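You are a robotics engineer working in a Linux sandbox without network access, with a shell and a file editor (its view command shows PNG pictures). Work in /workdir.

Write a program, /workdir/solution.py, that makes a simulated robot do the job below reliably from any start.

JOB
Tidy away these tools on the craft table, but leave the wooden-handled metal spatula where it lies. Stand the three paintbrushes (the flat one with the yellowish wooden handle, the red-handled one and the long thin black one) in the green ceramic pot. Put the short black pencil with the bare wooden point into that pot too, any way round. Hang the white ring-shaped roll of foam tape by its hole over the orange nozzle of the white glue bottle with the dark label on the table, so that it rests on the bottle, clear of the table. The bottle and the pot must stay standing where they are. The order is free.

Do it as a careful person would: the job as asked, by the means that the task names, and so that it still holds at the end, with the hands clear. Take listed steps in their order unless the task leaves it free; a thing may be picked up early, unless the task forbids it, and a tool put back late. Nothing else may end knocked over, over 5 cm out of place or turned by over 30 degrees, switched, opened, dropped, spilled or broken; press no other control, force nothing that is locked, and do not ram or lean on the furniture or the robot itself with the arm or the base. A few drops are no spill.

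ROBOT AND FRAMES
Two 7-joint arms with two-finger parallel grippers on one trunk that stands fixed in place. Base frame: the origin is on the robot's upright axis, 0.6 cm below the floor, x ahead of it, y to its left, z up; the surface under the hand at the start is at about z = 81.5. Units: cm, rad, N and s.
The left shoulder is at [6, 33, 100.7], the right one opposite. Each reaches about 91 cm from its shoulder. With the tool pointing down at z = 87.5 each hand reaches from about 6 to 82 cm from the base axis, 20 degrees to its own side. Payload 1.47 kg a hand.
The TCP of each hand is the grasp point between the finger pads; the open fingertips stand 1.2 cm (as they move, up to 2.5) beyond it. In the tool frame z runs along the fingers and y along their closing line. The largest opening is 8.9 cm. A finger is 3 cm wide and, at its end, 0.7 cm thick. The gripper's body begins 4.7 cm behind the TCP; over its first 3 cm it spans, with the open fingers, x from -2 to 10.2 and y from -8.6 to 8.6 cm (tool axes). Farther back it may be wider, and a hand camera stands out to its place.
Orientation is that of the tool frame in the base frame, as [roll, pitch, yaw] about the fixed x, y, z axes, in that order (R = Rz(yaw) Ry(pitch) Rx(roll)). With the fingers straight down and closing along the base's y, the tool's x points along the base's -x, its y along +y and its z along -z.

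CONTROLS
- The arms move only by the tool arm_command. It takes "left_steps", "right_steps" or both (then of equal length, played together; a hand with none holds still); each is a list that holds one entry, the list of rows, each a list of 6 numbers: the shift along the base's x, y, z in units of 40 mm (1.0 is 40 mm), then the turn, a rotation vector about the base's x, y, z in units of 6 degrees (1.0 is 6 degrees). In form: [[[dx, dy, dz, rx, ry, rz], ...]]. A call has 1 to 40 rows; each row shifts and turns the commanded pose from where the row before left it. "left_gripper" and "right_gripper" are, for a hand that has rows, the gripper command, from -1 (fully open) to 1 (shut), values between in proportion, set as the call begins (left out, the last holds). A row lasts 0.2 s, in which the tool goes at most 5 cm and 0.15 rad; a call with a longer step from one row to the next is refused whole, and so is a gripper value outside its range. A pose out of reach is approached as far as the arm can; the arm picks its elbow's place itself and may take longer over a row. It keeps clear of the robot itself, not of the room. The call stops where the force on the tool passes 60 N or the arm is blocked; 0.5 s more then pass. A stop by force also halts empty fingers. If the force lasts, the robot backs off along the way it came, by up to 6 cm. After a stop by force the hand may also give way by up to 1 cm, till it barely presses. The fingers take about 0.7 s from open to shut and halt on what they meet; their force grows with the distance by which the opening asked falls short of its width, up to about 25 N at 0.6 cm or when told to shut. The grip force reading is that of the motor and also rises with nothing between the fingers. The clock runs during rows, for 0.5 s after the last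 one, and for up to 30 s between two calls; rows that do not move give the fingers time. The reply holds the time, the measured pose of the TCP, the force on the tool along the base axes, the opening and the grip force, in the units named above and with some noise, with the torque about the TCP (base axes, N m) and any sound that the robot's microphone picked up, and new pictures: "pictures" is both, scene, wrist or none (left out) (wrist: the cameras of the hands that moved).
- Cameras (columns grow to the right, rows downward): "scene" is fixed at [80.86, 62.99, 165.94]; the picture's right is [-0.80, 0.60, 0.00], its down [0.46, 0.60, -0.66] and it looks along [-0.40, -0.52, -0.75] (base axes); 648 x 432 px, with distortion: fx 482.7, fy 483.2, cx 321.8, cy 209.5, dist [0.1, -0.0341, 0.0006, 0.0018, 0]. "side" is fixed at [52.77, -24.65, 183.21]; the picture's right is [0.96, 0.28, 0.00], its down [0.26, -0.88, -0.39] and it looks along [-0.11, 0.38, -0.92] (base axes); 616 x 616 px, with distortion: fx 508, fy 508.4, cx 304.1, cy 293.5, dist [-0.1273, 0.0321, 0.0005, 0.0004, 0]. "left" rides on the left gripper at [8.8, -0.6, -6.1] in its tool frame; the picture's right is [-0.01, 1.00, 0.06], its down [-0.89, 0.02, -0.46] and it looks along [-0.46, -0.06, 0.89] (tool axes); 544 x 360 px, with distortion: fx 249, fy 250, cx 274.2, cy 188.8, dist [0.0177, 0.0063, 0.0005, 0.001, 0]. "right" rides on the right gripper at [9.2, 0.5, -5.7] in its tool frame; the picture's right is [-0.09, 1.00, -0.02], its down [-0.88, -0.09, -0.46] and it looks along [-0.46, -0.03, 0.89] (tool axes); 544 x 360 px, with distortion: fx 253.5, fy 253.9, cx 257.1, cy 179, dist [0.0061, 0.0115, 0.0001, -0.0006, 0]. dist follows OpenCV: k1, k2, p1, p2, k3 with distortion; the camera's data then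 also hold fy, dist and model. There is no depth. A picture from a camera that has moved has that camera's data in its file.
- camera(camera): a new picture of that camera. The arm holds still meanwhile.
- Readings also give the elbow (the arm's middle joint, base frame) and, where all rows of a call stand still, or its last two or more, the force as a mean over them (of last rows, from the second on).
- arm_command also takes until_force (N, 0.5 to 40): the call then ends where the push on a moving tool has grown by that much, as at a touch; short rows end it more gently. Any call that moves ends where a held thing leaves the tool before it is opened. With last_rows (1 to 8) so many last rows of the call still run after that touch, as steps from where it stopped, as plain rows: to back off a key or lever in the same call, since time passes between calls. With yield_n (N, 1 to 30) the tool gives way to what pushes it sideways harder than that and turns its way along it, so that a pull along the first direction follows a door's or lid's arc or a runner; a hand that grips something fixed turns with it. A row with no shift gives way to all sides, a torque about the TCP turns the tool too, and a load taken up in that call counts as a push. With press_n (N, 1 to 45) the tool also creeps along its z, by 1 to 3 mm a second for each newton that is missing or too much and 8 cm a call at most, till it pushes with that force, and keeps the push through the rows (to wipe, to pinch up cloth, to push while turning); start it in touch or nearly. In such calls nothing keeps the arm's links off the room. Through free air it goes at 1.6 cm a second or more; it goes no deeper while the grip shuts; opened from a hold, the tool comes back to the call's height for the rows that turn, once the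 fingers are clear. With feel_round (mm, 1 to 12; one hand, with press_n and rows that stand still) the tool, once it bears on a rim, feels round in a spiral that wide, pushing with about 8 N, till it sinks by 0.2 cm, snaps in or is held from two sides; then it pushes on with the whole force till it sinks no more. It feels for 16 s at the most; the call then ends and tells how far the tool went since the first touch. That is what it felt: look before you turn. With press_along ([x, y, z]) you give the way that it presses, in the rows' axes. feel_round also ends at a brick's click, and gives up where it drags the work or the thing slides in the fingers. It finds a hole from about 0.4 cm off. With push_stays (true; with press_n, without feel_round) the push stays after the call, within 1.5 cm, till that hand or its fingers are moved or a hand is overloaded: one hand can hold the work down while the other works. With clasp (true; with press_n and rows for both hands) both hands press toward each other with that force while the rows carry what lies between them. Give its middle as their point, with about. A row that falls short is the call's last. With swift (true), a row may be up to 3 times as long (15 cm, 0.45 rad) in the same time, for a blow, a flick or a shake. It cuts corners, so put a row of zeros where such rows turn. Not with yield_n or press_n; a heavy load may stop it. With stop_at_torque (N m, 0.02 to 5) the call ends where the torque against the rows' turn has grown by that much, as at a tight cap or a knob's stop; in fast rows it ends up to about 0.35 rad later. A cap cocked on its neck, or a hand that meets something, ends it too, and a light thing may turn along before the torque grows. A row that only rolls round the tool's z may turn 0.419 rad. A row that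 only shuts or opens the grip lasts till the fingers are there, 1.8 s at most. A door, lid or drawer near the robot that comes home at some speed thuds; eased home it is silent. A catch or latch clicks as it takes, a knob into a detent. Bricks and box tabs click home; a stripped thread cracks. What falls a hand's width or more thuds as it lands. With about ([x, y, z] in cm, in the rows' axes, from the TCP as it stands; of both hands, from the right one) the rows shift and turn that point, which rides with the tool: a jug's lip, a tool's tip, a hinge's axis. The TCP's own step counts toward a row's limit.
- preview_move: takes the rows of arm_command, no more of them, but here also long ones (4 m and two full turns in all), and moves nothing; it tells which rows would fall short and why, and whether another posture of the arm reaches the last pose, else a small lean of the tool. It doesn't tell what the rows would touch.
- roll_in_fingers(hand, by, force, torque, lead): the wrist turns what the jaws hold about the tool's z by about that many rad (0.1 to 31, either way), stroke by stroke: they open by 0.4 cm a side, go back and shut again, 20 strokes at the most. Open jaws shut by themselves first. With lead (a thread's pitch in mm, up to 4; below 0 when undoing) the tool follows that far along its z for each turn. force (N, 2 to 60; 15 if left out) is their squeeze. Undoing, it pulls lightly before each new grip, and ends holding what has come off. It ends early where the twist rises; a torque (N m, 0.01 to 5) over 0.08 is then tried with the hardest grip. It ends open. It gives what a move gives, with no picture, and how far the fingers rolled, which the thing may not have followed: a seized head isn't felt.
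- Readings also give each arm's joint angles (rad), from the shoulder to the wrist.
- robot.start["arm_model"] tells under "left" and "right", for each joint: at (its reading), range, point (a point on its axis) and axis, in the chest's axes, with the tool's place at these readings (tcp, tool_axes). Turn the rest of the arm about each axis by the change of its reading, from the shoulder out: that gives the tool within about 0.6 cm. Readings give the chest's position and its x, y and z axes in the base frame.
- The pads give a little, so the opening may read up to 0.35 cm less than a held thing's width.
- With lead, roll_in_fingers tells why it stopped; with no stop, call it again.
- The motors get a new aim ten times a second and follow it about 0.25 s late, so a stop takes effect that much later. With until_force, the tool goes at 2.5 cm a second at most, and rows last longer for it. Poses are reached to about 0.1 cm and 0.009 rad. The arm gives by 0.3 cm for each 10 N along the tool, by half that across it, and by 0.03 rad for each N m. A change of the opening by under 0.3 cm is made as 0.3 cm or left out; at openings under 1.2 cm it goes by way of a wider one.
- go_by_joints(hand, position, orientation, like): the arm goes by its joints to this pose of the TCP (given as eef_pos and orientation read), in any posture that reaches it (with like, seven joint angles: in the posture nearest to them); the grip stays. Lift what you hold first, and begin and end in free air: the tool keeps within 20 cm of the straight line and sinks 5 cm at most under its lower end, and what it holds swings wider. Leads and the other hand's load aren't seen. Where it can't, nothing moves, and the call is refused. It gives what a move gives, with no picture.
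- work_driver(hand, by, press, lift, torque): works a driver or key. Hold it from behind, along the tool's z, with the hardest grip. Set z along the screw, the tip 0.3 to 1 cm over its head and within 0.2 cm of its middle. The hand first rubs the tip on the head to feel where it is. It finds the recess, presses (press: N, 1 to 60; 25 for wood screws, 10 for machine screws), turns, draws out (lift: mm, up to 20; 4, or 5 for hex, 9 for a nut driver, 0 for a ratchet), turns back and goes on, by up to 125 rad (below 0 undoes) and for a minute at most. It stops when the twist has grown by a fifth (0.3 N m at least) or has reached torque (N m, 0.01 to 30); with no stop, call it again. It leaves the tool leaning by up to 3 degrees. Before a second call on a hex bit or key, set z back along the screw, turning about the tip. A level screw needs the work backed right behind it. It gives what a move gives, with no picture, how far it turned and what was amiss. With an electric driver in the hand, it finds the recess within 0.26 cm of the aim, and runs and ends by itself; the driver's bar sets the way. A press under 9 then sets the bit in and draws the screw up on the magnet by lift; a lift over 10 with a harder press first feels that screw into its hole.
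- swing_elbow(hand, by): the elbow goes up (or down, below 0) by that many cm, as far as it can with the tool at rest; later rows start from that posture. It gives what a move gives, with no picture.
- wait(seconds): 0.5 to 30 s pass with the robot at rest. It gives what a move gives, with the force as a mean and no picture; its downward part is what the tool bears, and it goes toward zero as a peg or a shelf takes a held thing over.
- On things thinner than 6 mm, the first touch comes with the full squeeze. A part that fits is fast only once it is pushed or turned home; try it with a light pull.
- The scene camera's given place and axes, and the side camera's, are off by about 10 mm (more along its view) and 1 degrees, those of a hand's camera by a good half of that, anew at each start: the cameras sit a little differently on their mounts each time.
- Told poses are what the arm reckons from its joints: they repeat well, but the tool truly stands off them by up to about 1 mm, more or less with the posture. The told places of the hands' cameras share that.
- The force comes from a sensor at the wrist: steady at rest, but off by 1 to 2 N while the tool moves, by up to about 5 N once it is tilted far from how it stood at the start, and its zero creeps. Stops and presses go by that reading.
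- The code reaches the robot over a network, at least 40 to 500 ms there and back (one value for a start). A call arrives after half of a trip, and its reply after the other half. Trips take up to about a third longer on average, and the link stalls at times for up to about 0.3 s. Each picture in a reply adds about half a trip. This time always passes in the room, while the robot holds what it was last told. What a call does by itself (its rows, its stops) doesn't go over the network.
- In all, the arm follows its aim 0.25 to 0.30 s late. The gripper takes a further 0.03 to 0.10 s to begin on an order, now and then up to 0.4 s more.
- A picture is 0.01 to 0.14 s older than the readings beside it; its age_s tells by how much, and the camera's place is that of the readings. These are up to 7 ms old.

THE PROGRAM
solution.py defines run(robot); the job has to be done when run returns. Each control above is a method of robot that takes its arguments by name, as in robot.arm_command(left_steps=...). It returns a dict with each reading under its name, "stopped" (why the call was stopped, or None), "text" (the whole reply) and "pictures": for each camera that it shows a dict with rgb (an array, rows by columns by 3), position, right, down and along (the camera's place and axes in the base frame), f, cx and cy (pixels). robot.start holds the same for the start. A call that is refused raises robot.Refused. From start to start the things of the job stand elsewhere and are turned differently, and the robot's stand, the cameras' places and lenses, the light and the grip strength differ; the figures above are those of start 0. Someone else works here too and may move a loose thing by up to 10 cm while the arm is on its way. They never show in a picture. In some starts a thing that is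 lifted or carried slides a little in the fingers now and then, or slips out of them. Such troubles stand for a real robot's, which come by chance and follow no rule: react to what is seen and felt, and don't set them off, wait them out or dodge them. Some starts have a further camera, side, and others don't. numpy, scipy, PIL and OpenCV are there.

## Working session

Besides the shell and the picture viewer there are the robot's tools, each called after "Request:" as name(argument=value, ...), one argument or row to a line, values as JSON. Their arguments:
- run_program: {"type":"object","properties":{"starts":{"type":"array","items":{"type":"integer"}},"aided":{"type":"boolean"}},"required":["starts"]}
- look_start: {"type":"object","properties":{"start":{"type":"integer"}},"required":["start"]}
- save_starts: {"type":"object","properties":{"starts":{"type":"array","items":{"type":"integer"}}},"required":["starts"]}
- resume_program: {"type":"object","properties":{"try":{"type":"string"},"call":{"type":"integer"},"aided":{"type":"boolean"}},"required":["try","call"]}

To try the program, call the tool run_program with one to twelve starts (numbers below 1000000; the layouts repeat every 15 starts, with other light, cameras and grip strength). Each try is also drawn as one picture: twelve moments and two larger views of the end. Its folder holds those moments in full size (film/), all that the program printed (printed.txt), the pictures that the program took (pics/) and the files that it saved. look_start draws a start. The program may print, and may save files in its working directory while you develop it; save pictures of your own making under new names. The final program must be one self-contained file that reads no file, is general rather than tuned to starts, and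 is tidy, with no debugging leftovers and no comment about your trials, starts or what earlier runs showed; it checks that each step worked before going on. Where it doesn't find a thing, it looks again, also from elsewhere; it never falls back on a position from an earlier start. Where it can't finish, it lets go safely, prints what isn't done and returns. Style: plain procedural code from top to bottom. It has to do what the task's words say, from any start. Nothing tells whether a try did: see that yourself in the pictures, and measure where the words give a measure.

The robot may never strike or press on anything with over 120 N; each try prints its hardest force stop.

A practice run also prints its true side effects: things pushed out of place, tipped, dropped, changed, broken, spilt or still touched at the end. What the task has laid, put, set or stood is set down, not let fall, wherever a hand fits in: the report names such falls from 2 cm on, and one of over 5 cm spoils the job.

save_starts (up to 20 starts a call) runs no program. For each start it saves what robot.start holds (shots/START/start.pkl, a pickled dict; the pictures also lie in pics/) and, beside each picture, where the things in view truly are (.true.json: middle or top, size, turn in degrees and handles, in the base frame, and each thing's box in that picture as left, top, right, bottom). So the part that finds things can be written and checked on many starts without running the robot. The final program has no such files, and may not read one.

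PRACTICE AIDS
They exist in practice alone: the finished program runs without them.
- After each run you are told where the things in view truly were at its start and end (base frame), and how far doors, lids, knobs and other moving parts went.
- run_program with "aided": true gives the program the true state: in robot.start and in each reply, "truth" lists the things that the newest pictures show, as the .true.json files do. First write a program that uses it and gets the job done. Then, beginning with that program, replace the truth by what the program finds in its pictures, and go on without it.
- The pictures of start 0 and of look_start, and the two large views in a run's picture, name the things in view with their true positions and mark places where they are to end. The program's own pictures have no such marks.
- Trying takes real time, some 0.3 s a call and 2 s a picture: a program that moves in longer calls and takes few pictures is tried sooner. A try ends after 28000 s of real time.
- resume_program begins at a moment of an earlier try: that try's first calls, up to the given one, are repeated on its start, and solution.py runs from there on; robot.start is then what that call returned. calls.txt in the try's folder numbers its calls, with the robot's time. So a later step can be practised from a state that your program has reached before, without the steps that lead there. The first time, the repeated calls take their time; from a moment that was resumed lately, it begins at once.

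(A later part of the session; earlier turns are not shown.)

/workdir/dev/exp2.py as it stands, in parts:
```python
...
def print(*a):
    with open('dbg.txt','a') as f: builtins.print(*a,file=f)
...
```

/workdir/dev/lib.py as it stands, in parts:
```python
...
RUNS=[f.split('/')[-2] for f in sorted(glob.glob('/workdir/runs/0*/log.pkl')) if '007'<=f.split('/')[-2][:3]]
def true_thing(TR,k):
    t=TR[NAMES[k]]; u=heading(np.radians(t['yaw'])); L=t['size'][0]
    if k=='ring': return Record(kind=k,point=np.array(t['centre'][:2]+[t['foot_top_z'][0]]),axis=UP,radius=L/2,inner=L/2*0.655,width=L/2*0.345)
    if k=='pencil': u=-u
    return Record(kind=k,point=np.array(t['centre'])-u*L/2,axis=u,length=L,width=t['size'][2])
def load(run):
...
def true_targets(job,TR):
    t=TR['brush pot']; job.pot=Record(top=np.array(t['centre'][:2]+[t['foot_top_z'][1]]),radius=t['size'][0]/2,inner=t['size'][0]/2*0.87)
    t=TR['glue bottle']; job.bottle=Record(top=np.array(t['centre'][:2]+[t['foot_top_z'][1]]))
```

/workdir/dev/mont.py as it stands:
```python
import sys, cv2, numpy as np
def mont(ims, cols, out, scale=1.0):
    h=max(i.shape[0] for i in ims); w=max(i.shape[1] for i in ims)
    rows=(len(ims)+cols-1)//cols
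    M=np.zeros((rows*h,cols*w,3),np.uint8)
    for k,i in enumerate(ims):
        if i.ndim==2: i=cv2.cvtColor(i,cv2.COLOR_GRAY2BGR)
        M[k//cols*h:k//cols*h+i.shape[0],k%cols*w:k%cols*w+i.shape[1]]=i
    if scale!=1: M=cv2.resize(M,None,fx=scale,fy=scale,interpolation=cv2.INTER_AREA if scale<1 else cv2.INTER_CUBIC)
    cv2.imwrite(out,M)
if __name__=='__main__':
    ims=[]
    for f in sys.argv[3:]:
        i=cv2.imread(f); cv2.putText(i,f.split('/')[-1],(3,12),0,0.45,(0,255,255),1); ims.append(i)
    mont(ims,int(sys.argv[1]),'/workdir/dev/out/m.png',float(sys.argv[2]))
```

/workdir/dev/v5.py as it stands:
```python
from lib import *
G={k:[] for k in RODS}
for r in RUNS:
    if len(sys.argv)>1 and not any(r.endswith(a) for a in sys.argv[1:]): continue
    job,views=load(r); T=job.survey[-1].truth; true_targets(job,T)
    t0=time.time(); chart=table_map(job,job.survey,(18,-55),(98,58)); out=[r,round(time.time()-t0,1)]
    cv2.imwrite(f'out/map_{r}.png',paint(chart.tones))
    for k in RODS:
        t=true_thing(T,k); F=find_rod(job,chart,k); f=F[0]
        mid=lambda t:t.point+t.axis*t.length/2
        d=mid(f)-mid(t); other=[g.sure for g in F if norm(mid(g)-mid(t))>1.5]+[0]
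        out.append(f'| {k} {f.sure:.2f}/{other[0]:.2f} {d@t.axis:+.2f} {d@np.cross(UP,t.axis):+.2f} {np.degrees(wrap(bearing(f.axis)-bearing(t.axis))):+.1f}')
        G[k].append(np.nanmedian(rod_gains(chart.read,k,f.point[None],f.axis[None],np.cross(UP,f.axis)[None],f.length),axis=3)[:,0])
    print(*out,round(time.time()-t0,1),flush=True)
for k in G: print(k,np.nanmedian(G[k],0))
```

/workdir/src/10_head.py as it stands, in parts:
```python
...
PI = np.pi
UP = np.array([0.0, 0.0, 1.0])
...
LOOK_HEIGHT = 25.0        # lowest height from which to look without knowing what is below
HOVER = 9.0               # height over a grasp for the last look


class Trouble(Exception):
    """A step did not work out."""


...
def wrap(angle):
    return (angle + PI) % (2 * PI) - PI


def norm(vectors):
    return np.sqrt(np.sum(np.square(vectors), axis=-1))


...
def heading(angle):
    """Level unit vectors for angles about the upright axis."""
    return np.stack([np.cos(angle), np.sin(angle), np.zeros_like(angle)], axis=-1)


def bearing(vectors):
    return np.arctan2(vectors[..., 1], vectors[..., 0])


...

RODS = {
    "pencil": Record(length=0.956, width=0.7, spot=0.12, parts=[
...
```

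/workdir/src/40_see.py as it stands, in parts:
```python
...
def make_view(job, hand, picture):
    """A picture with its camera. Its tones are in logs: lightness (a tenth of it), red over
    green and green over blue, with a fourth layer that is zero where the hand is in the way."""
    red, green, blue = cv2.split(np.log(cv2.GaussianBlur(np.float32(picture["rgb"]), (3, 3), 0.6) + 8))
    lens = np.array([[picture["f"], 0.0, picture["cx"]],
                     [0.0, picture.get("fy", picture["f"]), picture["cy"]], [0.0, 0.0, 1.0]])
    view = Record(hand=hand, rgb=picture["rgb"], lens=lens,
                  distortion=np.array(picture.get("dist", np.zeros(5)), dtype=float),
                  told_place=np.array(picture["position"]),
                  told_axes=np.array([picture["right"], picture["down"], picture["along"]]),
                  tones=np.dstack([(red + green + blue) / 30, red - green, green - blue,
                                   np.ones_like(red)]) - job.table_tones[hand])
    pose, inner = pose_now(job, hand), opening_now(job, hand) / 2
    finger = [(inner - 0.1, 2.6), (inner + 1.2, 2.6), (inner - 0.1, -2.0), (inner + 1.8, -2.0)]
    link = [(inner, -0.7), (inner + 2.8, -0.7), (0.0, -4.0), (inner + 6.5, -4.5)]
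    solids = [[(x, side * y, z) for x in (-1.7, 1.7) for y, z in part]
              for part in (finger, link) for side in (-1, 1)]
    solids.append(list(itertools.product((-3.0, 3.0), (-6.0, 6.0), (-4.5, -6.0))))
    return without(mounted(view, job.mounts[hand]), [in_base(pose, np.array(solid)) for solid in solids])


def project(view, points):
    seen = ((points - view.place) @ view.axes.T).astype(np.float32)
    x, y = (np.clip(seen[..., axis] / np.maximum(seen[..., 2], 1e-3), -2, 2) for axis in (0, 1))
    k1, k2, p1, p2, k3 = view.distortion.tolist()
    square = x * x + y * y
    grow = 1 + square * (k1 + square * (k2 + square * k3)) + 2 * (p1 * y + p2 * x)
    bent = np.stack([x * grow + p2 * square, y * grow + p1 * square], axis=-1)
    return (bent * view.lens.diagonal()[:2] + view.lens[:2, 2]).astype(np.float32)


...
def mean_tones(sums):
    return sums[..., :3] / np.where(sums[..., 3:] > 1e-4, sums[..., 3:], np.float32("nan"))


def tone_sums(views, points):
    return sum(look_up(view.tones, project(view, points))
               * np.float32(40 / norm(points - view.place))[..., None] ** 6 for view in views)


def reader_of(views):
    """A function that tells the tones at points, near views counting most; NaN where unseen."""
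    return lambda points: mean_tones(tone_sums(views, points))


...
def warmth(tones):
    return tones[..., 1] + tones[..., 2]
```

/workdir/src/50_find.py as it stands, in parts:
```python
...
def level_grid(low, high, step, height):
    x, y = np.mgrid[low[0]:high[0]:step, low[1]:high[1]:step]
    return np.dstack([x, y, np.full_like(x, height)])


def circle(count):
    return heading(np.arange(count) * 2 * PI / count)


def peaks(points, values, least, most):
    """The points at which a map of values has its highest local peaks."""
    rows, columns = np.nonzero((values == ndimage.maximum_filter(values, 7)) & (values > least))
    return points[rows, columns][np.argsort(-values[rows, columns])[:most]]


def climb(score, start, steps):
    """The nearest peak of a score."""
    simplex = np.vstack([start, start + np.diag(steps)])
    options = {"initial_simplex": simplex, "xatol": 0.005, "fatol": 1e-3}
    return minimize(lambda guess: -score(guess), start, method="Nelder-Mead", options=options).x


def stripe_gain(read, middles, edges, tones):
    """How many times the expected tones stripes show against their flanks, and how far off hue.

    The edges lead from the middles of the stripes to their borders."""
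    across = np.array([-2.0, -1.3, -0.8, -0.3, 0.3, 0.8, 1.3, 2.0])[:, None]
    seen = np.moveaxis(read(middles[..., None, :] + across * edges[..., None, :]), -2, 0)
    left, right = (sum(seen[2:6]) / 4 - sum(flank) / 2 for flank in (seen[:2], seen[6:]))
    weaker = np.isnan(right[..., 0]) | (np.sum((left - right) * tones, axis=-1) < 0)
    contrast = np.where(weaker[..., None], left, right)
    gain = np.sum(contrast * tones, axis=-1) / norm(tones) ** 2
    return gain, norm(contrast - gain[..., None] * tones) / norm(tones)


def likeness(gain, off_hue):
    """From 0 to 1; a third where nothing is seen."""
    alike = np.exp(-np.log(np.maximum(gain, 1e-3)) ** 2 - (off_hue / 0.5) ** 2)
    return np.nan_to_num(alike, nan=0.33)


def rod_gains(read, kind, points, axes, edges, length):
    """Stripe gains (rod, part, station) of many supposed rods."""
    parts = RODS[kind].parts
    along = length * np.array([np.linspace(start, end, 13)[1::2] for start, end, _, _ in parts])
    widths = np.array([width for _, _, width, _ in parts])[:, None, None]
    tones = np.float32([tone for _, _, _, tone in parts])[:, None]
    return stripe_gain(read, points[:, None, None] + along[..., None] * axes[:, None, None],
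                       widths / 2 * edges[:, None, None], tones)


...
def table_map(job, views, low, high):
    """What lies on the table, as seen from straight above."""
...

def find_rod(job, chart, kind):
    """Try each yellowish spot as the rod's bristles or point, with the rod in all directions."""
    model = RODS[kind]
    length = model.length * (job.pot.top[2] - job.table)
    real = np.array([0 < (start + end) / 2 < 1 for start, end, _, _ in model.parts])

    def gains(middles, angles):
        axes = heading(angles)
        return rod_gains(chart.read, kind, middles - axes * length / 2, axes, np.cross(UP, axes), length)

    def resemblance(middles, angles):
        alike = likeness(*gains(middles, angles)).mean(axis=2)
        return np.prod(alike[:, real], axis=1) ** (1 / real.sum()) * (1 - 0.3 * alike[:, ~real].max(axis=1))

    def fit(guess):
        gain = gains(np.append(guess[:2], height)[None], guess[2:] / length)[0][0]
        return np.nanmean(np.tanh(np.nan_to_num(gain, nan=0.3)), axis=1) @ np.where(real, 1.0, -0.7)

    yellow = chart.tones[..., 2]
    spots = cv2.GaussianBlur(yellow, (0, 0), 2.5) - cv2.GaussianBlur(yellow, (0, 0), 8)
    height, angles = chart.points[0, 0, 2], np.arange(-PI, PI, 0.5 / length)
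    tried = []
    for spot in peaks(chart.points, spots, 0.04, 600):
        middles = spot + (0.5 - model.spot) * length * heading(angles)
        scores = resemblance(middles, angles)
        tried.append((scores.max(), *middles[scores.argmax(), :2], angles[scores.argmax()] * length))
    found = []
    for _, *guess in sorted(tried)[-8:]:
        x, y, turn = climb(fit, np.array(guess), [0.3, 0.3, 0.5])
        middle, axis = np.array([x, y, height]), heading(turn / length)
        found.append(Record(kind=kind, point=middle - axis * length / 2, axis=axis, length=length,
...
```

```bash
cd /workdir && cat > dev/ed.py <<'E'
def sub(f,a,b):
    f='/workdir/'+f; s=open(f).read(); assert s.count(a)==1,(f,a,s.count(a)); open(f,'w').write(s.replace(a,b))
def redef(f,name,text):
    """replace top-level def `name` by text"""
    import re
    f='/workdir/'+f; s=open(f).read(); a=s.index('def '+name+'(')
    m=re.search(r'\n\n\n(?=\S|$)',s[a:]); b=a+m.end() if m else len(s)
    open(f,'w').write(s[:a]+(text.strip('\n')+'\n\n\n' if text else '')+s[b:])
E
cd dev && python - <<'E'
from ed import *
sub('src/40_see.py','''    x, y = (np.clip(seen[..., axis] / np.maximum(seen[..., 2], 1e-3), -2, 2) for axis in (0, 1))
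''','''    x, y = (seen[..., axis] / np.maximum(seen[..., 2], 0.5) for axis in (0, 1))
''')
sub('src/40_see.py','square = x * x + y * y','square = np.minimum(x * x + y * y, 2.5)')
sub('src/50_find.py','''    yellow = chart.tones[..., 2]
    spots = cv2.GaussianBlur(yellow, (0, 0), 2.5) - cv2.GaussianBlur(yellow, (0, 0), 8)
''','''    disc = cv2.getStructuringElement(cv2.MORPH_ELLIPSE, (23, 23))
    spots = cv2.GaussianBlur(cv2.morphologyEx(chart.tones[..., 2], cv2.MORPH_TOPHAT, disc), (0, 0), 2.5)
''')
sub('src/50_find.py','spots, 0.04, 600','spots, 0.06, 600')
sub('src/50_find.py','(1 - 0.3 * alike','(1 - 0.6 * alike')
s=open('/workdir/src/10_head.py').read(); s=s[:s.index('RODS = {')]
s=s.replace('''

class Trouble''','''
# Tones against the table top: a tenth of the lightness, red over green, green over blue.
BLACK, STEEL = (-0.008, 0.02, 0.046), (0.03, 0.03, 0.07)
BARE_WOOD, YELLOW, RED = (0.034, 0.06, 0.12), (0.03, 0.13, 0.3), (0.0, 0.44, 0.06)
BROWN, ORANGE, BEIGE = (-0.006, 0.13, 0.15), (0.016, 0.24, 0.5), (0.04, 0.07, 0.17)

# Lengths of the rods as multiples of the pot's height; their parts as (from, to, width, tone)
# and their yellowest spot, in shares of the length from the end that goes into the pot.
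RODS = {
    "pencil": Record(length=0.956, width=0.7, spot=0.12, parts=[
        (0.04, 0.18, 0.6, BARE_WOOD), (0.18, 0.6, 0.7, BLACK), (0.6, 1.0, 0.7, BLACK)]),
    "fine": Record(length=1.894, width=0.6, spot=0.945, parts=[
        (0.0, 0.4, 0.5, BLACK), (0.4, 0.775, 0.6, BLACK),
        (0.775, 0.9, 0.5, STEEL), (0.9, 1.0, 0.6, BROWN)]),
    "flat": Record(length=2.0, width=0.9, spot=0.95, parts=[
        (0.0, 0.4, 0.8, YELLOW), (0.4, 0.78, 0.9, YELLOW),
        (0.79, 0.89, 0.9, STEEL), (0.9, 1.0, 1.4, ORANGE)]),
    "red": Record(length=1.786, width=1.1, spot=0.92, parts=[
        (0.0, 0.34, 0.95, RED), (0.34, 0.68, 1.1, RED),
        (0.69, 0.82, 0.9, STEEL), (0.84, 1.0, 1.9, BEIGE)]),
}


class Trouble''')
open('/workdir/src/10_head.py','w').write(s)
sub('src/50_find.py','''    """Stripe gains (rod, part, station) of many supposed rods."""
    parts = RODS[kind].parts
''','''    """Stripe gains (rod, part, station) of supposed rods, with one more part beyond each end."""
    parts = RODS[kind].parts
    first, beyond = parts[0][0], 1.8 / length
    parts = [(first - beyond, first, *parts[0][2:]), *parts, (1.0, 1.0 + beyond, *parts[-1][2:])]
''')
sub('src/50_find.py','''    real = np.array([0 < (start + end) / 2 < 1 for start, end, _, _ in model.parts])
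''','')
sub('src/50_find.py','''        return np.prod(alike[:, real], axis=1) ** (1 / real.sum()) * (1 - 0.6 * alike[:, ~real].max(axis=1))
''','''        too_long = np.maximum(alike[:, 0], alike[:, -1])
        return np.prod(alike[:, 1:-1], axis=1) ** (1 / len(model.parts)) * (1 - 0.6 * too_long ** 2)
''')
sub('src/50_find.py','''        return np.nanmean(np.tanh(np.nan_to_num(gain, nan=0.3)), axis=1) @ np.where(real, 1.0, -0.7)
''','''        shown = np.tanh(np.nan_to_num(gain, nan=0.5) / 2).mean(axis=1)
        return shown[1:-1].sum() - 0.7 * (shown[0] + shown[-1])
''')
E
python v5.py
```

```text
007_start0 0.6 | pencil 0.57/0.42 -0.02 -0.07 -0.4 | fine 0.67/0.32 +0.06 -0.06 -0.2 | flat 0.86/0.38 -0.33 -0.04 -0.2 | red 0.36/0.36 +76.95 -15.61 +154.1 5.2
008_start10 0.5 | pencil 0.49/0.48 -0.13 -0.01 +0.0 | fine 0.61/0.37 +0.05 -0.02 +0.0 | flat 0.85/0.32 -0.18 +0.03 +0.3 | red 0.80/0.35 -0.19 -0.07 -0.3 6.3
008_start4 0.5 | pencil 0.57/0.41 -0.12 -0.06 -0.5 | fine 0.65/0.36 -0.03 -0.05 -0.1 | flat 0.81/0.32 -0.16 +0.04 -0.5 | red 0.85/0.39 -0.12 -0.05 -0.5 4.6
008_start6 0.5 | pencil 0.69/0.47 -0.04 -0.12 +0.2 | fine 0.64/0.32 -0.21 +0.13 +0.3 | flat 0.83/0.31 -0.24 -0.08 -0.2 | red 0.79/0.45 -0.11 +0.10 -0.1 3.0
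008_start7 0.4 | pencil 0.53/0.48 -0.07 +0.12 +0.9 | fine 0.71/0.31 +0.16 -0.02 -0.3 | flat 0.84/0.31 -0.18 +0.11 -0.2 | red 0.83/0.35 -0.11 -0.10 -0.1 4.5
008_start8 0.5 | pencil 0.31/0.31 +22.75 -83.42 -82.7 | fine 0.66/0.34 +0.16 -0.06 +0.0 | flat 0.61/0.31 -0.14 +0.16 +0.4 | red 0.75/0.36 +0.20 -0.03 +0.3 3.0
008_start9 0.5 | pencil 0.61/0.50 +0.04 +0.07 -0.7 | fine 0.64/0.31 +0.01 +0.01 +0.3 | flat 0.82/0.31 -0.26 +0.03 -0.2 | red 0.70/0.38 -0.02 +0.10 +0.2 3.4
009_start101 0.6 | pencil 0.67/0.67 +23.40 +34.11 -75.4 | fine 0.64/0.37 +0.04 +0.14 +0.5 | flat 0.66/0.36 -0.11 +0.06 +0.1 | red 0.85/0.35 -0.36 +0.01 -0.9 5.6
009_start102 0.5 | pencil 0.55/0.47 +0.22 -0.05 +0.1 | fine 0.64/0.31 +0.06 -0.04 +0.1 | flat 0.86/0.33 -0.26 +0.12 -0.2 | red 0.88/0.35 +0.18 +0.04 -0.1 3.7
009_start103 0.6 | pencil 0.55/0.49 +0.00 +0.12 +0.6 | fine 0.69/0.40 -0.01 -0.08 -0.1 | flat 0.85/0.32 -0.09 +0.02 +0.2 | red 0.86/0.37 -0.07 -0.05 -0.2 5.1
009_start104 0.6 | pencil 0.75/0.34 +0.03 -0.04 +0.2 | fine 0.62/0.33 -0.11 +0.03 +0.1 | flat 0.78/0.31 -0.17 -0.01 +0.1 | red 0.88/0.34 -0.11 -0.00 +0.4 4.2
009_start105 0.5 | pencil 0.64/0.47 -0.14 -0.06 -0.6 | fine 0.64/0.31 +0.05 -0.01 -0.1 | flat 0.84/0.31 -0.30 -0.01 -0.2 | red 0.54/0.39 -0.04 +0.03 +0.4 3.3
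009_start106 0.5 | pencil 0.67/0.35 -0.07 -0.01 +0.1 | fine 0.66/0.33 -0.00 +0.00 +0.3 | flat 0.85/0.33 -0.29 -0.04 +0.4 | red 0.50/0.34 -0.20 +0.03 +0.3 3.3
009_start107 0.5 | pencil 0.58/0.40 +0.01 -0.02 -0.3 | fine 0.69/0.32 +0.07 -0.12 -0.5 | flat 0.88/0.31 +0.26 +0.04 +0.4 | red 0.58/0.34 -0.08 -0.08 +0.4 4.0
009_start108 0.6 | pencil 0.48/0.48 -34.49 +1.52 +12.5 | fine 0.64/0.35 +0.16 +0.00 +0.6 | flat 0.76/0.36 -0.21 -0.08 +0.2 | red 0.74/0.34 -0.10 +0.12 +0.4 4.4
009_start109 0.5 | pencil 0.56/0.31 -0.11 -0.09 -0.5 | fine 0.74/0.34 +0.05 +0.04 +0.2 | flat 0.68/0.31 -0.23 -0.00 -0.4 | red 0.76/0.41 +0.07 -0.04 -0.6 4.9
009_start110 0.5 | pencil 0.54/0.47 -0.01 -0.00 -0.8 | fine 0.65/0.33 +0.12 -0.09 +0.5 | flat 0.85/0.34 -0.06 +0.06 -0.3 | red 0.84/0.35 +0.06 -0.01 -0.0 3.6
010_start102 0.5 | pencil 0.54/0.28 +0.14 -0.05 +0.0 | fine 0.70/0.33 +0.16 -0.06 +0.1 | flat 0.88/0.31 -0.19 +0.15 -0.3 | red 0.86/0.33 +0.21 +0.04 +0.0 3.8
010_start111 0.5 | pencil 0.68/0.47 -0.00 +0.03 +0.1 | fine 0.68/0.31 +0.11 -0.07 +0.3 | flat 0.77/0.35 -0.16 -0.01 -0.2 | red 0.85/0.37 -0.10 +0.03 -0.2 5.0
010_start112 0.4 | pencil 0.65/0.33 -0.04 +0.08 +1.0 | fine 0.70/0.32 -0.10 -0.05 -0.3 | flat 0.87/0.31 -0.07 +0.05 -0.1 | red 0.76/0.35 -0.13 -0.02 +0.0 3.5
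010_start113 0.4 | pencil 0.40/0.40 +0.92 -39.40 +60.9 | fine 0.69/0.36 +0.03 -0.02 +0.1 | flat 0.73/0.33 -0.23 +0.04 +0.5 | red 0.83/0.34 -0.03 +0.06 +0.2 4.1
010_start114 0.5 | pencil 0.61/0.35 +0.03 +0.01 -1.0 | fine 0.62/0.34 +0.13 +0.02 +0.4 | flat 0.73/0.32 -0.20 +0.07 +0.1 | red 0.77/0.40 +0.01 +0.05 +0.3 3.1
010_start115 0.5 | pencil 0.63/0.35 -0.01 -0.09 -0.1 | fine 0.66/0.35 -0.18 +0.01 -0.2 | flat 0.82/0.31 -0.21 -0.06 +0.2 | red 0.75/0.34 -0.01 +0.08 -0.2 3.3
pencil [[-0.04  0.93  1.09  1.01 -0.07]
 [ 0.1   0.15  0.36  0.32  0.24]]
fine [[-0.04  0.9   0.99  0.75  0.91 -0.04]
 [ 0.18  0.22  0.38  0.15  0.08  0.05]]
flat [[-0.02  0.92  1.13  1.24  1.01  0.  ]
 [ 0.06  0.16  0.14  0.18  0.07  0.04]]
red [[-0.    0.9   1.04  1.21  1.13 -0.01]
 [ 0.05  0.13  0.14  0.22  0.13  0.1 ]]/workdir/dev/v5.py:13: RuntimeWarning: All-NaN slice encountered
  G[k].append(np.nanmedian(rod_gains(chart.read,k,f.point[None],f.axis[None],np.cross(UP,f.axis)[None],f.length),axis=3)[:,0])
```

```bash
cd /workdir/dev && python - <<'E'
from ed import *
sub('src/40_see.py','(red + green + blue) / 30','(red + green + blue) / 3')
sub('src/40_see.py','''lightness (a tenth of it), red over
    green and green over blue,''','''lightness, red over green and
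    green over blue,''')
sub('dev/lib.py','g=l*10+','g=l+')
sub('src/10_head.py','''# Tones against the table top: a tenth of the lightness, red over green, green over blue.
BLACK, STEEL = (-0.008, 0.02, 0.046), (0.03, 0.03, 0.07)
BARE_WOOD, YELLOW, RED = (0.034, 0.06, 0.12), (0.03, 0.13, 0.3), (0.0, 0.44, 0.06)
BROWN, ORANGE, BEIGE = (-0.006, 0.13, 0.15), (0.016, 0.24, 0.5), (0.04, 0.07, 0.17)
''','''# Tints against the blue-grey table top, as logs of red over green and of green over blue.
BLACK, STEEL, WHITE, BARE_WOOD = (0.025, 0.05), (0.03, 0.065), (0.025, 0.1), (0.065, 0.13)
YELLOW, RED, BROWN = (0.15, 0.34), (0.48, 0.06), (0.13, 0.15)
ORANGE, BEIGE, GREEN = (0.24, 0.5), (0.08, 0.19), (-0.16, 0.21)
''')
redef('src/50_find.py','stripe_gain','''
def stripes(read, middles, edges, tints):
    """How many times their tints stripes show against their flanks, and their likeness (0 to 1).

    The edges lead from the middles of the stripes to their borders."""
    across = np.array([-2.0, -1.3, -0.8, -0.3, 0.3, 0.8, 1.3, 2.0])[:, None]
    seen = np.moveaxis(read(middles[..., None, :] + across * edges[..., None, :])[..., 1:], -2, 0)
    inside, left, right = sum(seen[2:6]) / 4, sum(seen[:2]) / 2, sum(seen[6:]) / 2
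    nearer = np.isnan(right[..., 0]) | (np.sum((left - right) * tints, axis=-1) > 0)
    contrast = inside - np.where(nearer[..., None], left, right)
    gain = np.sum(contrast * tints, axis=-1) / norm(tints) ** 2
    unlike = (np.log(np.maximum(gain, 1e-3)) ** 4
              + (norm(contrast - gain[..., None] * tints) / (0.3 * norm(tints) + 0.015)) ** 2
              + (np.fmin(norm(left), norm(right)) / (0.3 * norm(tints) + 0.1)) ** 4)
    return np.nan_to_num(gain, nan=0.5), np.nan_to_num(np.exp(-unlike), nan=0.15)
''')
redef('src/50_find.py','likeness','')
sub('src/50_find.py','def rod_gains','def rod_stripes')
sub('src/50_find.py','return rod_gains','return rod_stripes')
sub('src/50_find.py','return stripe_gain(','return stripes(')
sub('src/50_find.py','likeness(*gains(middles, angles))','gains(middles, angles)[1]')
sub('dev/v5.py','rod_gains','rod_stripes')
sub('dev/v5.py',''' {d@t.axis:+.2f} {d@np.cross(UP,t.axis):+.2f} {np.degrees(wrap(bearing(f.axis)-bearing(t.axis))):+.1f}')''',''' '+(f'BAD {d@t.axis:+.2f} {d@np.cross(UP,t.axis):+.2f} {np.degrees(wrap(bearing(f.axis)-bearing(t.axis))):+.1f}' if norm(d)>0.4 else ''))''')
E
python v5.py
```

```text
007_start0 0.7 | pencil 0.78/0.70  | fine 0.83/0.43  | flat 0.53/0.21  | red 0.57/0.28  5.4
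008_start10 0.5 | pencil 0.78/0.69  | fine 0.78/0.37  | flat 0.71/0.17 BAD -0.41 +0.02 +0.3 | red 0.85/0.21  5.8
008_start4 0.5 | pencil 0.81/0.49  | fine 0.86/0.26  | flat 0.47/0.17  | red 0.80/0.26  5.4
008_start6 0.5 | pencil 0.88/0.53  | fine 0.89/0.25  | flat 0.73/0.15  | red 0.70/0.25  3.5
008_start7 0.5 | pencil 0.75/0.60  | fine 0.81/0.37  | flat 0.63/0.18  | red 0.60/0.22  5.0
008_start8 0.4 | pencil 0.82/0.25  | fine 0.85/0.43  | flat 0.55/0.18  | red 0.37/0.23  3.3
008_start9 0.4 | pencil 0.77/0.62  | fine 0.88/0.37  | flat 0.61/0.16  | red 0.52/0.28  3.7
009_start101 0.4 | pencil 0.67/0.61  | fine 0.74/0.52  | flat 0.25/0.19  | red 0.74/0.17 BAD -0.37 +0.00 -0.9 5.8
009_start102 0.4 | pencil 0.79/0.58  | fine 0.84/0.35  | flat 0.77/0.16  | red 0.85/0.24  4.1
009_start103 0.4 | pencil 0.74/0.60  | fine 0.79/0.39  | flat 0.61/0.17  | red 0.79/0.27  4.4
009_start104 0.5 | pencil 0.92/0.36  | fine 0.82/0.26  | flat 0.82/0.15  | red 0.82/0.19  3.7
009_start105 0.5 | pencil 0.81/0.65  | fine 0.79/0.40  | flat 0.51/0.18  | red 0.54/0.27  3.9
009_start106 0.5 | pencil 0.92/0.29  | fine 0.77/0.26  | flat 0.73/0.17  | red 0.75/0.20  3.8
009_start107 0.6 | pencil 0.84/0.52  | fine 0.85/0.25  | flat 0.64/0.15  | red 0.89/0.17  6.6
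009_start108 0.5 | pencil 0.79/0.59  | fine 0.80/0.41  | flat 0.19/0.19 BAD -19.13 -31.47 +63.7 | red 0.58/0.20  5.6
009_start109 0.5 | pencil 0.79/0.49  | fine 0.86/0.39  | flat 0.59/0.15  | red 0.80/0.29  5.6
009_start110 0.5 | pencil 0.73/0.49  | fine 0.81/0.33  | flat 0.66/0.24  | red 0.64/0.19  4.2
010_start102 0.5 | pencil 0.77/0.52  | fine 0.85/0.32  | flat 0.76/0.15  | red 0.86/0.20  4.8
010_start111 0.5 | pencil 0.89/0.67  | fine 0.85/0.38  | flat 0.60/0.19  | red 0.83/0.18  7.0
010_start112 0.5 | pencil 0.78/0.41  | fine 0.79/0.31  | flat 0.65/0.19  | red 0.58/0.22  4.6
010_start113 0.6 | pencil 0.81/0.46  | fine 0.84/0.40  | flat 0.66/0.18  | red 0.45/0.21  5.0
010_start114 0.6 | pencil 0.66/0.47  | fine 0.77/0.20  | flat 0.40/0.17  | red 0.59/0.32  5.1
010_start115 0.6 | pencil 0.85/0.56  | fine 0.86/0.26  | flat 0.65/0.21  | red 0.70/0.18  4.4
pencil [[-0.05  0.85  0.95  0.9  -0.08]
 [ 0.    0.72  0.92  0.95  0.  ]]
fine [[-0.03  0.82  0.89  0.79  0.92 -0.04]
 [ 0.    0.96  0.97  0.86  0.76  0.  ]]
flat [[-0.02  0.8   0.98  1.31  1.01 -0.  ]
 [ 0.    0.27  0.58  0.91  0.97  0.  ]]
red [[-0.    0.81  0.96  1.14  0.99  0.01]
 [ 0.    0.58  0.63  0.9   0.98  0.  ]]
```

```bash
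cd /workdir/dev && python - <<'E'
from ed import *
redef('src/50_find.py','stripes','''
def stripes(read, middles, across, widths, tints):
    """How many times their tints stripes show against their flanks, and their likeness (0 to 1)."""
    def both_sides(share, more):
        step = (share * widths + more)[..., None] * across
        return read(middles - step)[..., 1:], read(middles + step)[..., 1:]

    inside = sum(both_sides(0.12, 0.0) + both_sides(0.35, 0.0)) / 4
    near, far = both_sides(0.5, 0.2), both_sides(0.5, 0.6)
    left, right = (near[0] + far[0]) / 2, (near[1] + far[1]) / 2
    more_alike = np.isnan(right[..., 0]) | (np.sum((left - right) * tints, axis=-1) > 0)
    contrast = inside - np.where(more_alike[..., None], left, right)
    gain = np.sum(contrast * tints, axis=-1) / norm(tints) ** 2
    unlike = (np.log(np.maximum(gain, 1e-3)) ** 4
              + (norm(contrast - gain[..., None] * tints) / (0.3 * norm(tints) + 0.012)) ** 2
              + (np.fmin(*map(norm, far)) / (0.3 * norm(tints) + 0.07)) ** 4)
    return np.nan_to_num(gain, nan=0.5), np.nan_to_num(np.exp(-unlike), nan=0.15)
''')
redef('src/50_find.py','rod_stripes','''
def rod_stripes(read, kind, points, axes, across, length):
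    """The stripes (rod, part, station) of supposed rods, with one more part beyond each end."""
    parts = RODS[kind].parts
    first, beyond = parts[0][0], 1.8 / length
    parts = [(first - beyond, first, *parts[0][2:]), *parts, (1.0, 1.0 + beyond, *parts[-1][2:])]
    starts, ends, widths, tints = map(np.float32, zip(*parts))
    along = length * np.linspace(starts, ends, 13)[1::2].T
    return stripes(read, points[:, None, None] + along[..., None] * axes[:, None, None],
                   across[:, None, None], widths[:, None], tints[:, None])
''')
sub('src/10_head.py','''(0.025, 0.05), (0.03, 0.065), (0.025, 0.1), (0.065, 0.13)
YELLOW, RED, BROWN = (0.15, 0.34), (0.48, 0.06), (0.13, 0.15)''','''(0.03, 0.065), (0.035, 0.08), (0.025, 0.1), (0.08, 0.16)
YELLOW, RED, BROWN = (0.18, 0.42), (0.54, 0.06), (0.18, 0.21)''')
sub('dev/v5.py','''        G[k].append''','''        for g in F:
            if norm(mid(g)-mid(t))>1.5 and g.sure>0.4: out.append(f'[{k} FP {(mid(g)-T["fine paintbrush"]["centre"])[:2].round()}]'); break
        G[k].append''')
E
python v5.py
```

```text
007_start0 0.8 | pencil 0.87/0.70  [pencil FP [-4. -2.]] | fine 0.89/0.42  [fine FP [-4. -2.]] | flat 0.92/0.21  | red 0.70/0.27  7.5
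008_start10 0.5 | pencil 0.89/0.68  [pencil FP [-3. -2.]] | fine 0.86/0.33  | flat 0.92/0.23  | red 0.91/0.22  5.5
008_start4 0.6 | pencil 0.90/0.54  [pencil FP [4. 1.]] | fine 0.88/0.33  | flat 0.90/0.23  | red 0.93/0.29  6.2
008_start6 0.6 | pencil 0.94/0.63  [pencil FP [ 21. -12.]] | fine 0.91/0.34  | flat 0.95/0.16  | red 0.83/0.31  4.5
008_start7 0.5 | pencil 0.90/0.68  [pencil FP [-4. -2.]] | fine 0.89/0.33  | flat 0.93/0.22  | red 0.92/0.29  5.0
008_start8 0.5 | pencil 0.93/0.20  | fine 0.88/0.39  | flat 0.95/0.26  | red 0.80/0.24  3.5
008_start9 0.5 | pencil 0.96/0.54  [pencil FP [5. 2.]] | fine 0.92/0.33  | flat 0.94/0.15  | red 0.75/0.27  5.5
009_start101 0.6 | pencil 0.86/0.59  [pencil FP [5. 2.]] | fine 0.88/0.45  [fine FP [-2. -1.]] | flat 0.77/0.18  | red 0.87/0.16  6.9
009_start102 0.5 | pencil 0.86/0.65  [pencil FP [-4. -1.]] | fine 0.89/0.35  | flat 0.94/0.16  | red 0.97/0.24  3.8
009_start103 0.5 | pencil 0.88/0.66  [pencil FP [4. 2.]] | fine 0.93/0.35  | flat 0.94/0.16  | red 0.94/0.25  4.6
009_start104 0.4 | pencil 0.93/0.49  [pencil FP [ 21. -11.]] | fine 0.87/0.28  | flat 0.96/0.15  | red 0.92/0.18  3.6
009_start105 0.5 | pencil 0.94/0.71  [pencil FP [-20.  23.]] | fine 0.91/0.38  | flat 0.90/0.16  | red 0.89/0.27  3.9
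009_start106 0.5 | pencil 0.95/0.54  [pencil FP [5. 2.]] | fine 0.89/0.27  | flat 0.98/0.40  | red 0.87/0.19  3.8
009_start107 0.5 | pencil 0.89/0.56  [pencil FP [-36. -32.]] | fine 0.93/0.39  | flat 0.93/0.39  | red 0.95/0.18  4.7
009_start108 0.5 | pencil 0.87/0.64  [pencil FP [-5. -1.]] | fine 0.86/0.37  | flat 0.87/0.29  | red 0.91/0.20  4.8
009_start109 0.5 | pencil 0.88/0.63  [pencil FP [4. 2.]] | fine 0.91/0.32  | flat 0.81/0.22  | red 0.84/0.22  6.0
009_start110 0.6 | pencil 0.93/0.41  [pencil FP [4. 2.]] | fine 0.87/0.29  | flat 0.92/0.21  | red 0.92/0.19  4.8
010_start102 0.5 | pencil 0.87/0.62  [pencil FP [-5. -2.]] | fine 0.92/0.35  | flat 0.95/0.17  | red 0.97/0.21  4.4
010_start111 0.5 | pencil 0.93/0.66  [pencil FP [-5. -2.]] | fine 0.93/0.36  | flat 0.91/0.21  | red 0.92/0.19  5.9
010_start112 0.5 | pencil 0.91/0.44  [pencil FP [4. 2.]] | fine 0.87/0.27  | flat 0.94/0.31  | red 0.79/0.20  4.3
010_start113 0.5 | pencil 0.91/0.50  [pencil FP [-4. -2.]] | fine 0.90/0.36  | flat 0.92/0.19  | red 0.86/0.22  4.4
010_start114 0.4 | pencil 0.94/0.62  [pencil FP [5. 2.]] | fine 0.89/0.25  | flat 0.80/0.19  | red 0.88/0.32  4.6
010_start115 0.5 | pencil 0.92/0.62  [pencil FP [-6. -2.]] | fine 0.90/0.40  | flat 0.87/0.20  | red 0.80/0.23  3.6
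pencil [[-0.04  1.06  0.93  0.86 -0.05]
 [ 0.    0.97  0.93  0.94  0.  ]]
fine [[-0.05  1.    0.93  0.96  0.84 -0.03]
 [ 0.    0.98  0.97  0.95  0.95  0.  ]]
flat [[-0.01  0.87  0.94  1.14  1.07 -0.  ]
 [ 0.    0.98  0.98  0.96  0.98  0.  ]]
red [[-0.    0.85  0.93  1.12  0.94 -0.01]
 [ 0.    0.97  0.97  0.94  0.99  0.  ]]
```

```bash
cd /workdir/dev && python - <<'E'
from ed import *
sub('src/50_find.py','''    unlike = (np.log(np.maximum(gain, 1e-3)) ** 4
              + (norm(contrast - gain[..., None] * tints) / (0.3 * norm(tints) + 0.012)) ** 2
              + (np.fmin(*map(norm, far)) / (0.3 * norm(tints) + 0.07)) ** 4)
    return np.nan_to_num(gain, nan=0.5), np.nan_to_num(np.exp(-unlike), nan=0.15)
''','''    off_hue = norm(contrast - gain[..., None] * tints) / (0.3 * norm(tints) + 0.012)
    alike = np.exp(-np.log(np.maximum(gain, 1e-3)) ** 4 - off_hue ** 2)
    on_table = np.exp(-(np.fmin(*map(norm, far)) / (0.3 * norm(tints) + 0.07)) ** 4)
    return gain, UNSEEN + np.nan_to_num(on_table * (alike - UNSEEN))


def strength(gain):
    """A score that peaks where supposed stripes lie right on true ones."""
    return np.tanh(np.nan_to_num(gain, nan=0.5) / 2).mean(axis=-1)
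''')
sub('src/10_head.py','''

# Lengths of the rods''','''
UNSEEN = 0.15             # likeness of what cannot be made out

# Lengths of the rods''')
redef('src/50_find.py','find_rod','''
def rod_candidates(job, chart, kind):
    """Try each yellowish spot as the rod's bristles or point, with the rod in all directions."""
    model, height = RODS[kind], chart.points[0, 0, 2]
    length = model.length * (job.pot.top[2] - job.table)

    def supposed(guesses):
        axes = heading(guesses[:, 2] / length)
        points = np.insert(guesses[:, :2], 2, height, axis=1) - axes * length / 2
        return rod_stripes(chart.read, kind, points, axes, np.cross(UP, axes), length)

    def likeness(guesses):
        gain, alike = (np.nan_to_num(values, nan=1.0).mean(axis=2) for values in supposed(guesses))
        even = np.clip(gain[:, 1:-1].min(axis=1) / np.maximum(0.55 * gain.max(axis=1), 0.1), 0.7, 1)
        too_long = np.maximum(alike[:, 0], alike[:, -1])
        return np.prod(alike[:, 1:-1], axis=1) ** (1 / len(model.parts)) * even * (1 - 0.6 * too_long ** 2)

    def fit(guess):
        parts = strength(supposed(guess[None])[0][0])
        return parts[1:-1].sum() - 0.7 * (parts[0] + parts[-1])

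    disc = cv2.getStructuringElement(cv2.MORPH_ELLIPSE, (23, 23))
    spots = cv2.GaussianBlur(cv2.morphologyEx(chart.tones[..., 2], cv2.MORPH_TOPHAT, disc), (0, 0), 2.5)
    angles, tried = np.arange(-PI, PI, 0.5 / length), []
    for spot in peaks(chart.points, spots, 0.05, 600):
        guesses = spot + (0.5 - model.spot) * length * heading(angles)
        guesses[:, 2] = angles * length
        scores = likeness(guesses)
        tried.append((scores.max(), *guesses[scores.argmax()]))
    for _, *guess in sorted(tried)[-8:]:
        guess = climb(fit, np.array(guess), [0.3, 0.3, 0.5])
        axis = heading(guess[2] / length)
        middle = np.append(guess[:2], job.table + model.width / 2)
        yield Record(kind=kind, point=middle - axis * length / 2, axis=axis, length=length,
                     width=model.width, likeness=likeness(guess[None])[0])


def ring_stripes(read, middle, radius):
    wall = radius * (1 - RING_HOLE)
    return stripes(read, middle[..., None, :] + (radius - wall / 2) * circle(40), circle(40),
                   np.array(wall), np.array(WHITE))


def ring_candidates(job, chart):
    """Try each place with a light wall round a darker middle as the ring."""
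    height, radius = chart.points[0, 0, 2], RING_SIZE * (job.bottle.top[2] - job.table)
    apart = norm(np.dstack(np.mgrid[-35:36, -35:36])) * chart.step / radius
    wall, hole = (apart > RING_HOLE) & (apart < 1), apart < RING_HOLE
    whiteness = 0.15 * chart.tones[..., 0] + np.minimum(warmth(chart.tones), 0.2)
    ringed = cv2.filter2D(whiteness, -1, wall / wall.sum() - hole / hole.sum())

    def supposed(guess):
        return ring_stripes(chart.read, np.append(guess[:2], height), guess[2])

    for spot in peaks(chart.points, ringed, 0.08, 12):
        guess = climb(lambda guess: strength(supposed(guess)[0]), np.append(spot[:2], radius), [0.2] * 3)
        if abs(guess[2] / radius - 1) < 0.15:
            yield Record(kind="ring", point=np.append(guess[:2], job.table), axis=UP, radius=guess[2],
                         likeness=supposed(guess)[1].mean())


def fit_pot(job, views, spot, sizes):
    """The light rim round a green inside, near a spot."""
    read = reader_of(views)

    def rim(guesses):
        inside, top, outside = (read(guesses[:, None, :3] + share * guesses[:, None, 3:] * circle(32))
                                for share in (0.76, 0.935, 1.13))
        lighter = np.tanh(3 * (top[..., 0] - np.maximum(inside[..., 0], outside[..., 0])))
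        green = np.exp(-(norm(inside[..., 1:] - GREEN) / 0.15) ** 4)
        return np.nan_to_num(green * (0.2 + 0.8 * lighter)).mean(axis=1)

    x, y, deep = np.meshgrid(np.arange(-3, 3.1, 0.3), np.arange(-3, 3.1, 0.3), sizes)
    guesses = np.stack([spot[0] + x, spot[1] + y, job.table + deep, POT_SIZE * deep], -1).reshape(-1, 4)
    guess = climb(lambda guess: rim(guess[None])[0], guesses[rim(guesses).argmax()], [0.1] * 4)
    return Record(top=guess[:3], radius=guess[3], inner=0.87 * guess[3], likeness=rim(guess[None])[0])


def find_pot(job, views):
    points = level_grid(*WORKSPACE, 0.5, job.table + 9.5)
    green = np.float32(norm(reader_of(views)(points)[..., 1:] - GREEN) < 0.12)
    pots = [fit_pot(job, views, spot, np.arange(8.0, 11.6, 0.35))
            for spot in peaks(points, cv2.GaussianBlur(green, (0, 0), 4), 0.2, 4)]
    return pots


def yellowness(views, points):
    """How yellow points look at the least, among the views that see them."""
    yellow = np.array([mean_tones(tone_sums([view], points))[..., 2] for view in views])
    return np.where(np.isfinite(yellow).sum(axis=0) >= 3, np.fmin.reduce(yellow, axis=0), 0.0)


def find_bottle(job, views):
    """The bottle's cap and nozzle are where, high over the table, all views see orange."""
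    points = np.array([level_grid(*WORKSPACE, 0.7, job.table + up) for up in np.arange(11, 17.5, 0.8)])
    yellow = ndimage.uniform_filter(yellowness(views, points), 2)
    spot = points[np.unravel_index(yellow.argmax(), yellow.shape)]
    points = spot + np.moveaxis(np.mgrid[-2.5:2.5:0.12, -2.5:2.5:0.12, -4:6:0.12], 0, -1)
    cap = points[yellowness(views, points) > 0.45]
    return Record(top=np.append(cap[:, :2].mean(axis=0), cap[:, 2].max()), cap=cap, peak=yellow.max())
''')
sub('src/10_head.py','''

class Trouble''','''POT_SIZE = 0.379          # the pot's radius as a share of its height
RING_SIZE = 0.229         # the ring's radius as a share of the bottle's height
RING_HOLE = 0.655         # its hole as a share of its size


class Trouble''')
sub('src/10_head.py','''for the last look
''','''for the last look
WORKSPACE = (20.0, -55.0), (94.0, 58.0)
''')
sub('dev/v5.py','F=find_rod(job,chart,k)','F=sorted(rod_candidates(job,chart,k),key=lambda f:-f.likeness)')
E
sed -i 's/\.sure/.likeness/g' v5.py
cat > v7.py <<'E'
from lib import *
for r in RUNS:
    if len(sys.argv)>1 and not any(r.endswith(a) for a in sys.argv[1:]): continue
    job,views=load(r); T=job.survey[-1].truth; true_targets(job,T)
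    t0=time.time()
    P=sorted(find_pot(job,job.survey),key=lambda f:-f.likeness); p=P[0]
    b=find_bottle(job,job.survey); tall=job.bottle.top[2]-job.table
    chart=table_map(job,job.survey,*WORKSPACE); t=true_thing(T,'ring')
    R=sorted(ring_candidates(job,chart),key=lambda f:-f.likeness)
    print(r,'pot',[round(float(q.likeness),2) for q in P[:2]],p.top-job.pot.top,round(p.radius-job.pot.radius,2),'bot',b.top-job.bottle.top,round((b.cap[:,2].mean()-job.table)/tall,3),round(len(b.cap)*.12**3),round(b.peak,2),'ring',[round(float(q.likeness),2) for q in R[:2]],(R[0].point-t.point)[:2],round(R[0].radius-t.radius,2),round(time.time()-t0,1),flush=True)
E
python v7.py
```

```text
007_start0 pot [0.93, 0.21] [ 0.   -0.08 -0.07] 0.05 bot [0.05 0.16 0.18] 0.81 23 1.04 ring [0.97, 0.15] [ 0.04 -0.06] -0.17 3.4
008_start10 pot [0.89, 0.25] [ 0.05  0.05 -0.12] 0.03 bot [0.04 0.06 0.15] 0.809 17 0.86 ring [0.89, 0.11] [0.06 0.05] -0.06 2.3
008_start4 pot [0.9, 0.21] [-0.05 -0.06  0.01] 0.05 bot [-0.03  0.07  0.3 ] 0.826 15 0.78 ring [0.57, 0.17] [ 0.03 -0.09] -0.08 2.8
008_start6 pot [0.92, 0.21] [0.03 0.09 0.04] 0.05 bot [-0.21  0.07  0.19] 0.825 13 0.88 ring [0.81, 0.08] [-0.14 -0.  ] -0.2 2.4
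008_start7 pot [0.9, 0.14] [ 0.09  0.03 -0.03] 0.05 bot [-0.02  0.08  0.15] 0.808 15 0.72 ring [0.84, 0.15] [0.12 0.07] -0.14 2.3
008_start8 pot [0.9, 0.11] [0.14 0.03 0.13] 0.06 bot [ 0.05 -0.03  0.45] 0.824 20 0.86 ring [0.5, 0.15] [ 0.13 -0.  ] -0.16 2.4
008_start9 pot [0.93, 0.12] [ 0.04 -0.04  0.03] 0.05 bot [-0.02 -0.01  0.09] 0.811 16 0.89 ring [0.95, 0.09] [ 0.06 -0.06] -0.14 3.5
009_start101 pot [0.94, 0.15] [-0.03 -0.    0.06] 0.05 bot [-0.06  0.04  0.56] 0.82 24 1.11 ring [0.98, 0.18] [-0.   -0.03] -0.1 3.0
009_start102 pot [0.96, 0.17] [-0.07  0.01  0.03] 0.0 bot [-0.01  0.    0.21] 0.826 14 0.83 ring [0.96, 0.15] [-0.01 -0.02] -0.05 2.3
009_start103 pot [0.95] [-0.04 -0.13 -0.09] 0.04 bot [-0.02 -0.01  1.42] 0.819 19 1.19 ring [0.98, 0.15] [-0.01 -0.02] -0.14 1.7
009_start104 pot [0.91, 0.16] [-0.04  0.02 -0.04] 0.01 bot [-0.01  0.02 -0.08] 0.815 14 0.93 ring [0.57, 0.14] [ 0.04 -0.  ] -0.18 2.2/workdir/src/50_find.py:177: RuntimeWarning: Mean of empty slice.
  return Record(top=np.append(cap[:, :2].mean(axis=0), cap[:, 2].max()), cap=cap, peak=yellow.max())
numpy/_core/_methods.py:136: RuntimeWarning: invalid value encountered in divide
  ret = um.true_divide(
Traceback (most recent call last):
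  File "/workdir/dev/v7.py", line 7, in <module>
    b=find_bottle(job,job.survey); tall=job.bottle.top[2]-job.table
  File "/workdir/src/50_find.py", line 177, in find_bottle
    return Record(top=np.append(cap[:, :2].mean(axis=0), cap[:, 2].max()), cap=cap, peak=yellow.max())
                                                         ~~~~~~~~~~~~~^^
ValueError: zero-size array to reduction operation maximum which has no identity
```

```bash
cd /workdir/dev && python - <<'E'
from ed import *
redef('src/50_find.py','yellowness','''
def yellowness(views, points):
    """How yellow points look in at least three quarters of the views that see them."""
    yellow = np.sort([mean_tones(tone_sums([view], points))[..., 2] for view in views], axis=0)
    count = np.isfinite(yellow).sum(axis=0)
    return np.where(count >= 3, np.take_along_axis(yellow, count[None] // 4, axis=0)[0], 0.0)
''')
redef('src/50_find.py','ring_stripes','''
def whiteness(tones):
    return np.clip(tones[..., 0], -0.1, 0.8) + 5 * (0.12 - np.minimum(norm(tones[..., 1:] - WHITE), 0.15))
''')
redef('src/50_find.py','ring_candidates','''
def ring_candidates(job, chart):
    """Try each place with a white wall round a darker middle as the ring."""
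    height, radius = chart.points[0, 0, 2], RING_SIZE * (job.bottle.top[2] - job.table)
    apart = norm(np.dstack(np.mgrid[-35:36, -35:36])) * chart.step / radius
    wall, hole = (apart > RING_HOLE) & (apart < 1), apart < RING_HOLE
    ringed = cv2.filter2D(whiteness(chart.tones), -1, wall / wall.sum() - hole / hole.sum())

    def white_at(guess, shares):
        rounds = guess[2] * np.array(shares)[:, None, None] * circle(60)
        return whiteness(chart.read(np.append(guess[:2], height) + rounds)).mean(axis=0)

    def fit(guess):
        return np.nan_to_num(white_at(guess, [0.68, 0.73, 0.78, 0.875, 0.925, 0.975])
                             - white_at(guess, [0.53, 0.58, 0.63, 1.025, 1.075, 1.125]), nan=0.6).mean()

    for spot in peaks(chart.points, ringed, 0.3, 10):
        guess = climb(fit, np.append(spot[:2], radius), [0.2] * 3)
        lighter = white_at(guess, [0.83]) - np.fmax(white_at(guess, [0.4]), white_at(guess, [1.25]))
        if abs(guess[2] / radius - 1) < 0.12:
            yield Record(kind="ring", point=np.append(guess[:2], job.table), axis=UP, radius=guess[2],
                         likeness=np.nan_to_num(np.clip(lighter / 0.7, 0, 1), nan=UNSEEN).mean())
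''')
sub('src/10_head.py','(0.025, 0.1)','(0.03, 0.12)')
E
python v7.py
```

```text
007_start0 pot [0.93, 0.21] [ 0.   -0.08 -0.07] 0.05 bot [-0.03  0.29  0.18] 0.787 34 1.06 ring [1.0, 0.38] [-0.03 -0.03] 0.07 2.7
008_start10 pot [0.89, 0.25] [ 0.05  0.05 -0.12] 0.03 bot [0.03 0.07 0.43] 0.81 24 0.97 ring [1.0, 0.27] [0.01 0.09] 0.09 2.6
008_start4 pot [0.9, 0.21] [-0.05 -0.06  0.01] 0.05 bot [-0.    0.05  0.3 ] 0.824 21 0.91 ring [0.96, 0.27] [-0.07 -0.08] 0.06 2.8
008_start6 pot [0.92, 0.21] [0.03 0.09 0.04] 0.05 bot [-0.2   0.08  0.91] 0.826 19 1.03 ring [0.99, 0.31] [-0.15  0.07] 0.03 2.1
008_start7 pot [0.9, 0.14] [ 0.09  0.03 -0.03] 0.05 bot [-0.    0.08  0.23] 0.805 21 0.82 ring [0.98, 0.44] [0.14 0.08] 0.05 2.1
008_start8 pot [0.9, 0.11] [0.14 0.03 0.13] 0.06 bot [0.07 0.06 0.41] 0.805 25 0.88 ring [0.96, 0.34] [0.04 0.1 ] 0.06 2.5
008_start9 pot [0.93, 0.12] [ 0.04 -0.04  0.03] 0.05 bot [ 0.02 -0.01  0.45] 0.812 22 1.0 ring [0.99, 0.27] [0.06 0.03] 0.1 2.8
009_start101 pot [0.94, 0.15] [-0.03 -0.    0.06] 0.05 bot [-0.12  0.13  0.56] 0.806 29 1.12 ring [1.0, 0.34] [-0.05  0.01] 0.08 3.6
009_start102 pot [0.96, 0.17] [-0.07  0.01  0.03] 0.0 bot [-0.02  0.    0.45] 0.827 18 0.9 ring [1.0, 0.34] [-0.07 -0.  ] 0.07 2.4
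009_start103 pot [0.95] [-0.04 -0.13 -0.09] 0.04 bot [-0.04  0.03  1.5 ] 0.811 29 1.46 ring [0.99, 0.31] [-0.04  0.04] 0.09 1.5
009_start104 pot [0.91, 0.16] [-0.04  0.02 -0.04] 0.01 bot [0.04 0.04 0.4 ] 0.82 20 1.12 ring [0.95, 0.49] [-0.03  0.06] 0.04 2.0/workdir/src/50_find.py:181: RuntimeWarning: Mean of empty slice.
  return Record(top=np.append(cap[:, :2].mean(axis=0), cap[:, 2].max()), cap=cap, peak=yellow.max())
numpy/_core/_methods.py:136: RuntimeWarning: invalid value encountered in divide
  ret = um.true_divide(
Traceback (most recent call last):
  File "/workdir/dev/v7.py", line 7, in <module>
    b=find_bottle(job,job.survey); tall=job.bottle.top[2]-job.table
  File "/workdir/src/50_find.py", line 181, in find_bottle
    return Record(top=np.append(cap[:, :2].mean(axis=0), cap[:, 2].max()), cap=cap, peak=yellow.max())
                                                         ~~~~~~~~~~~~~^^
ValueError: zero-size array to reduction operation maximum which has no identity
```

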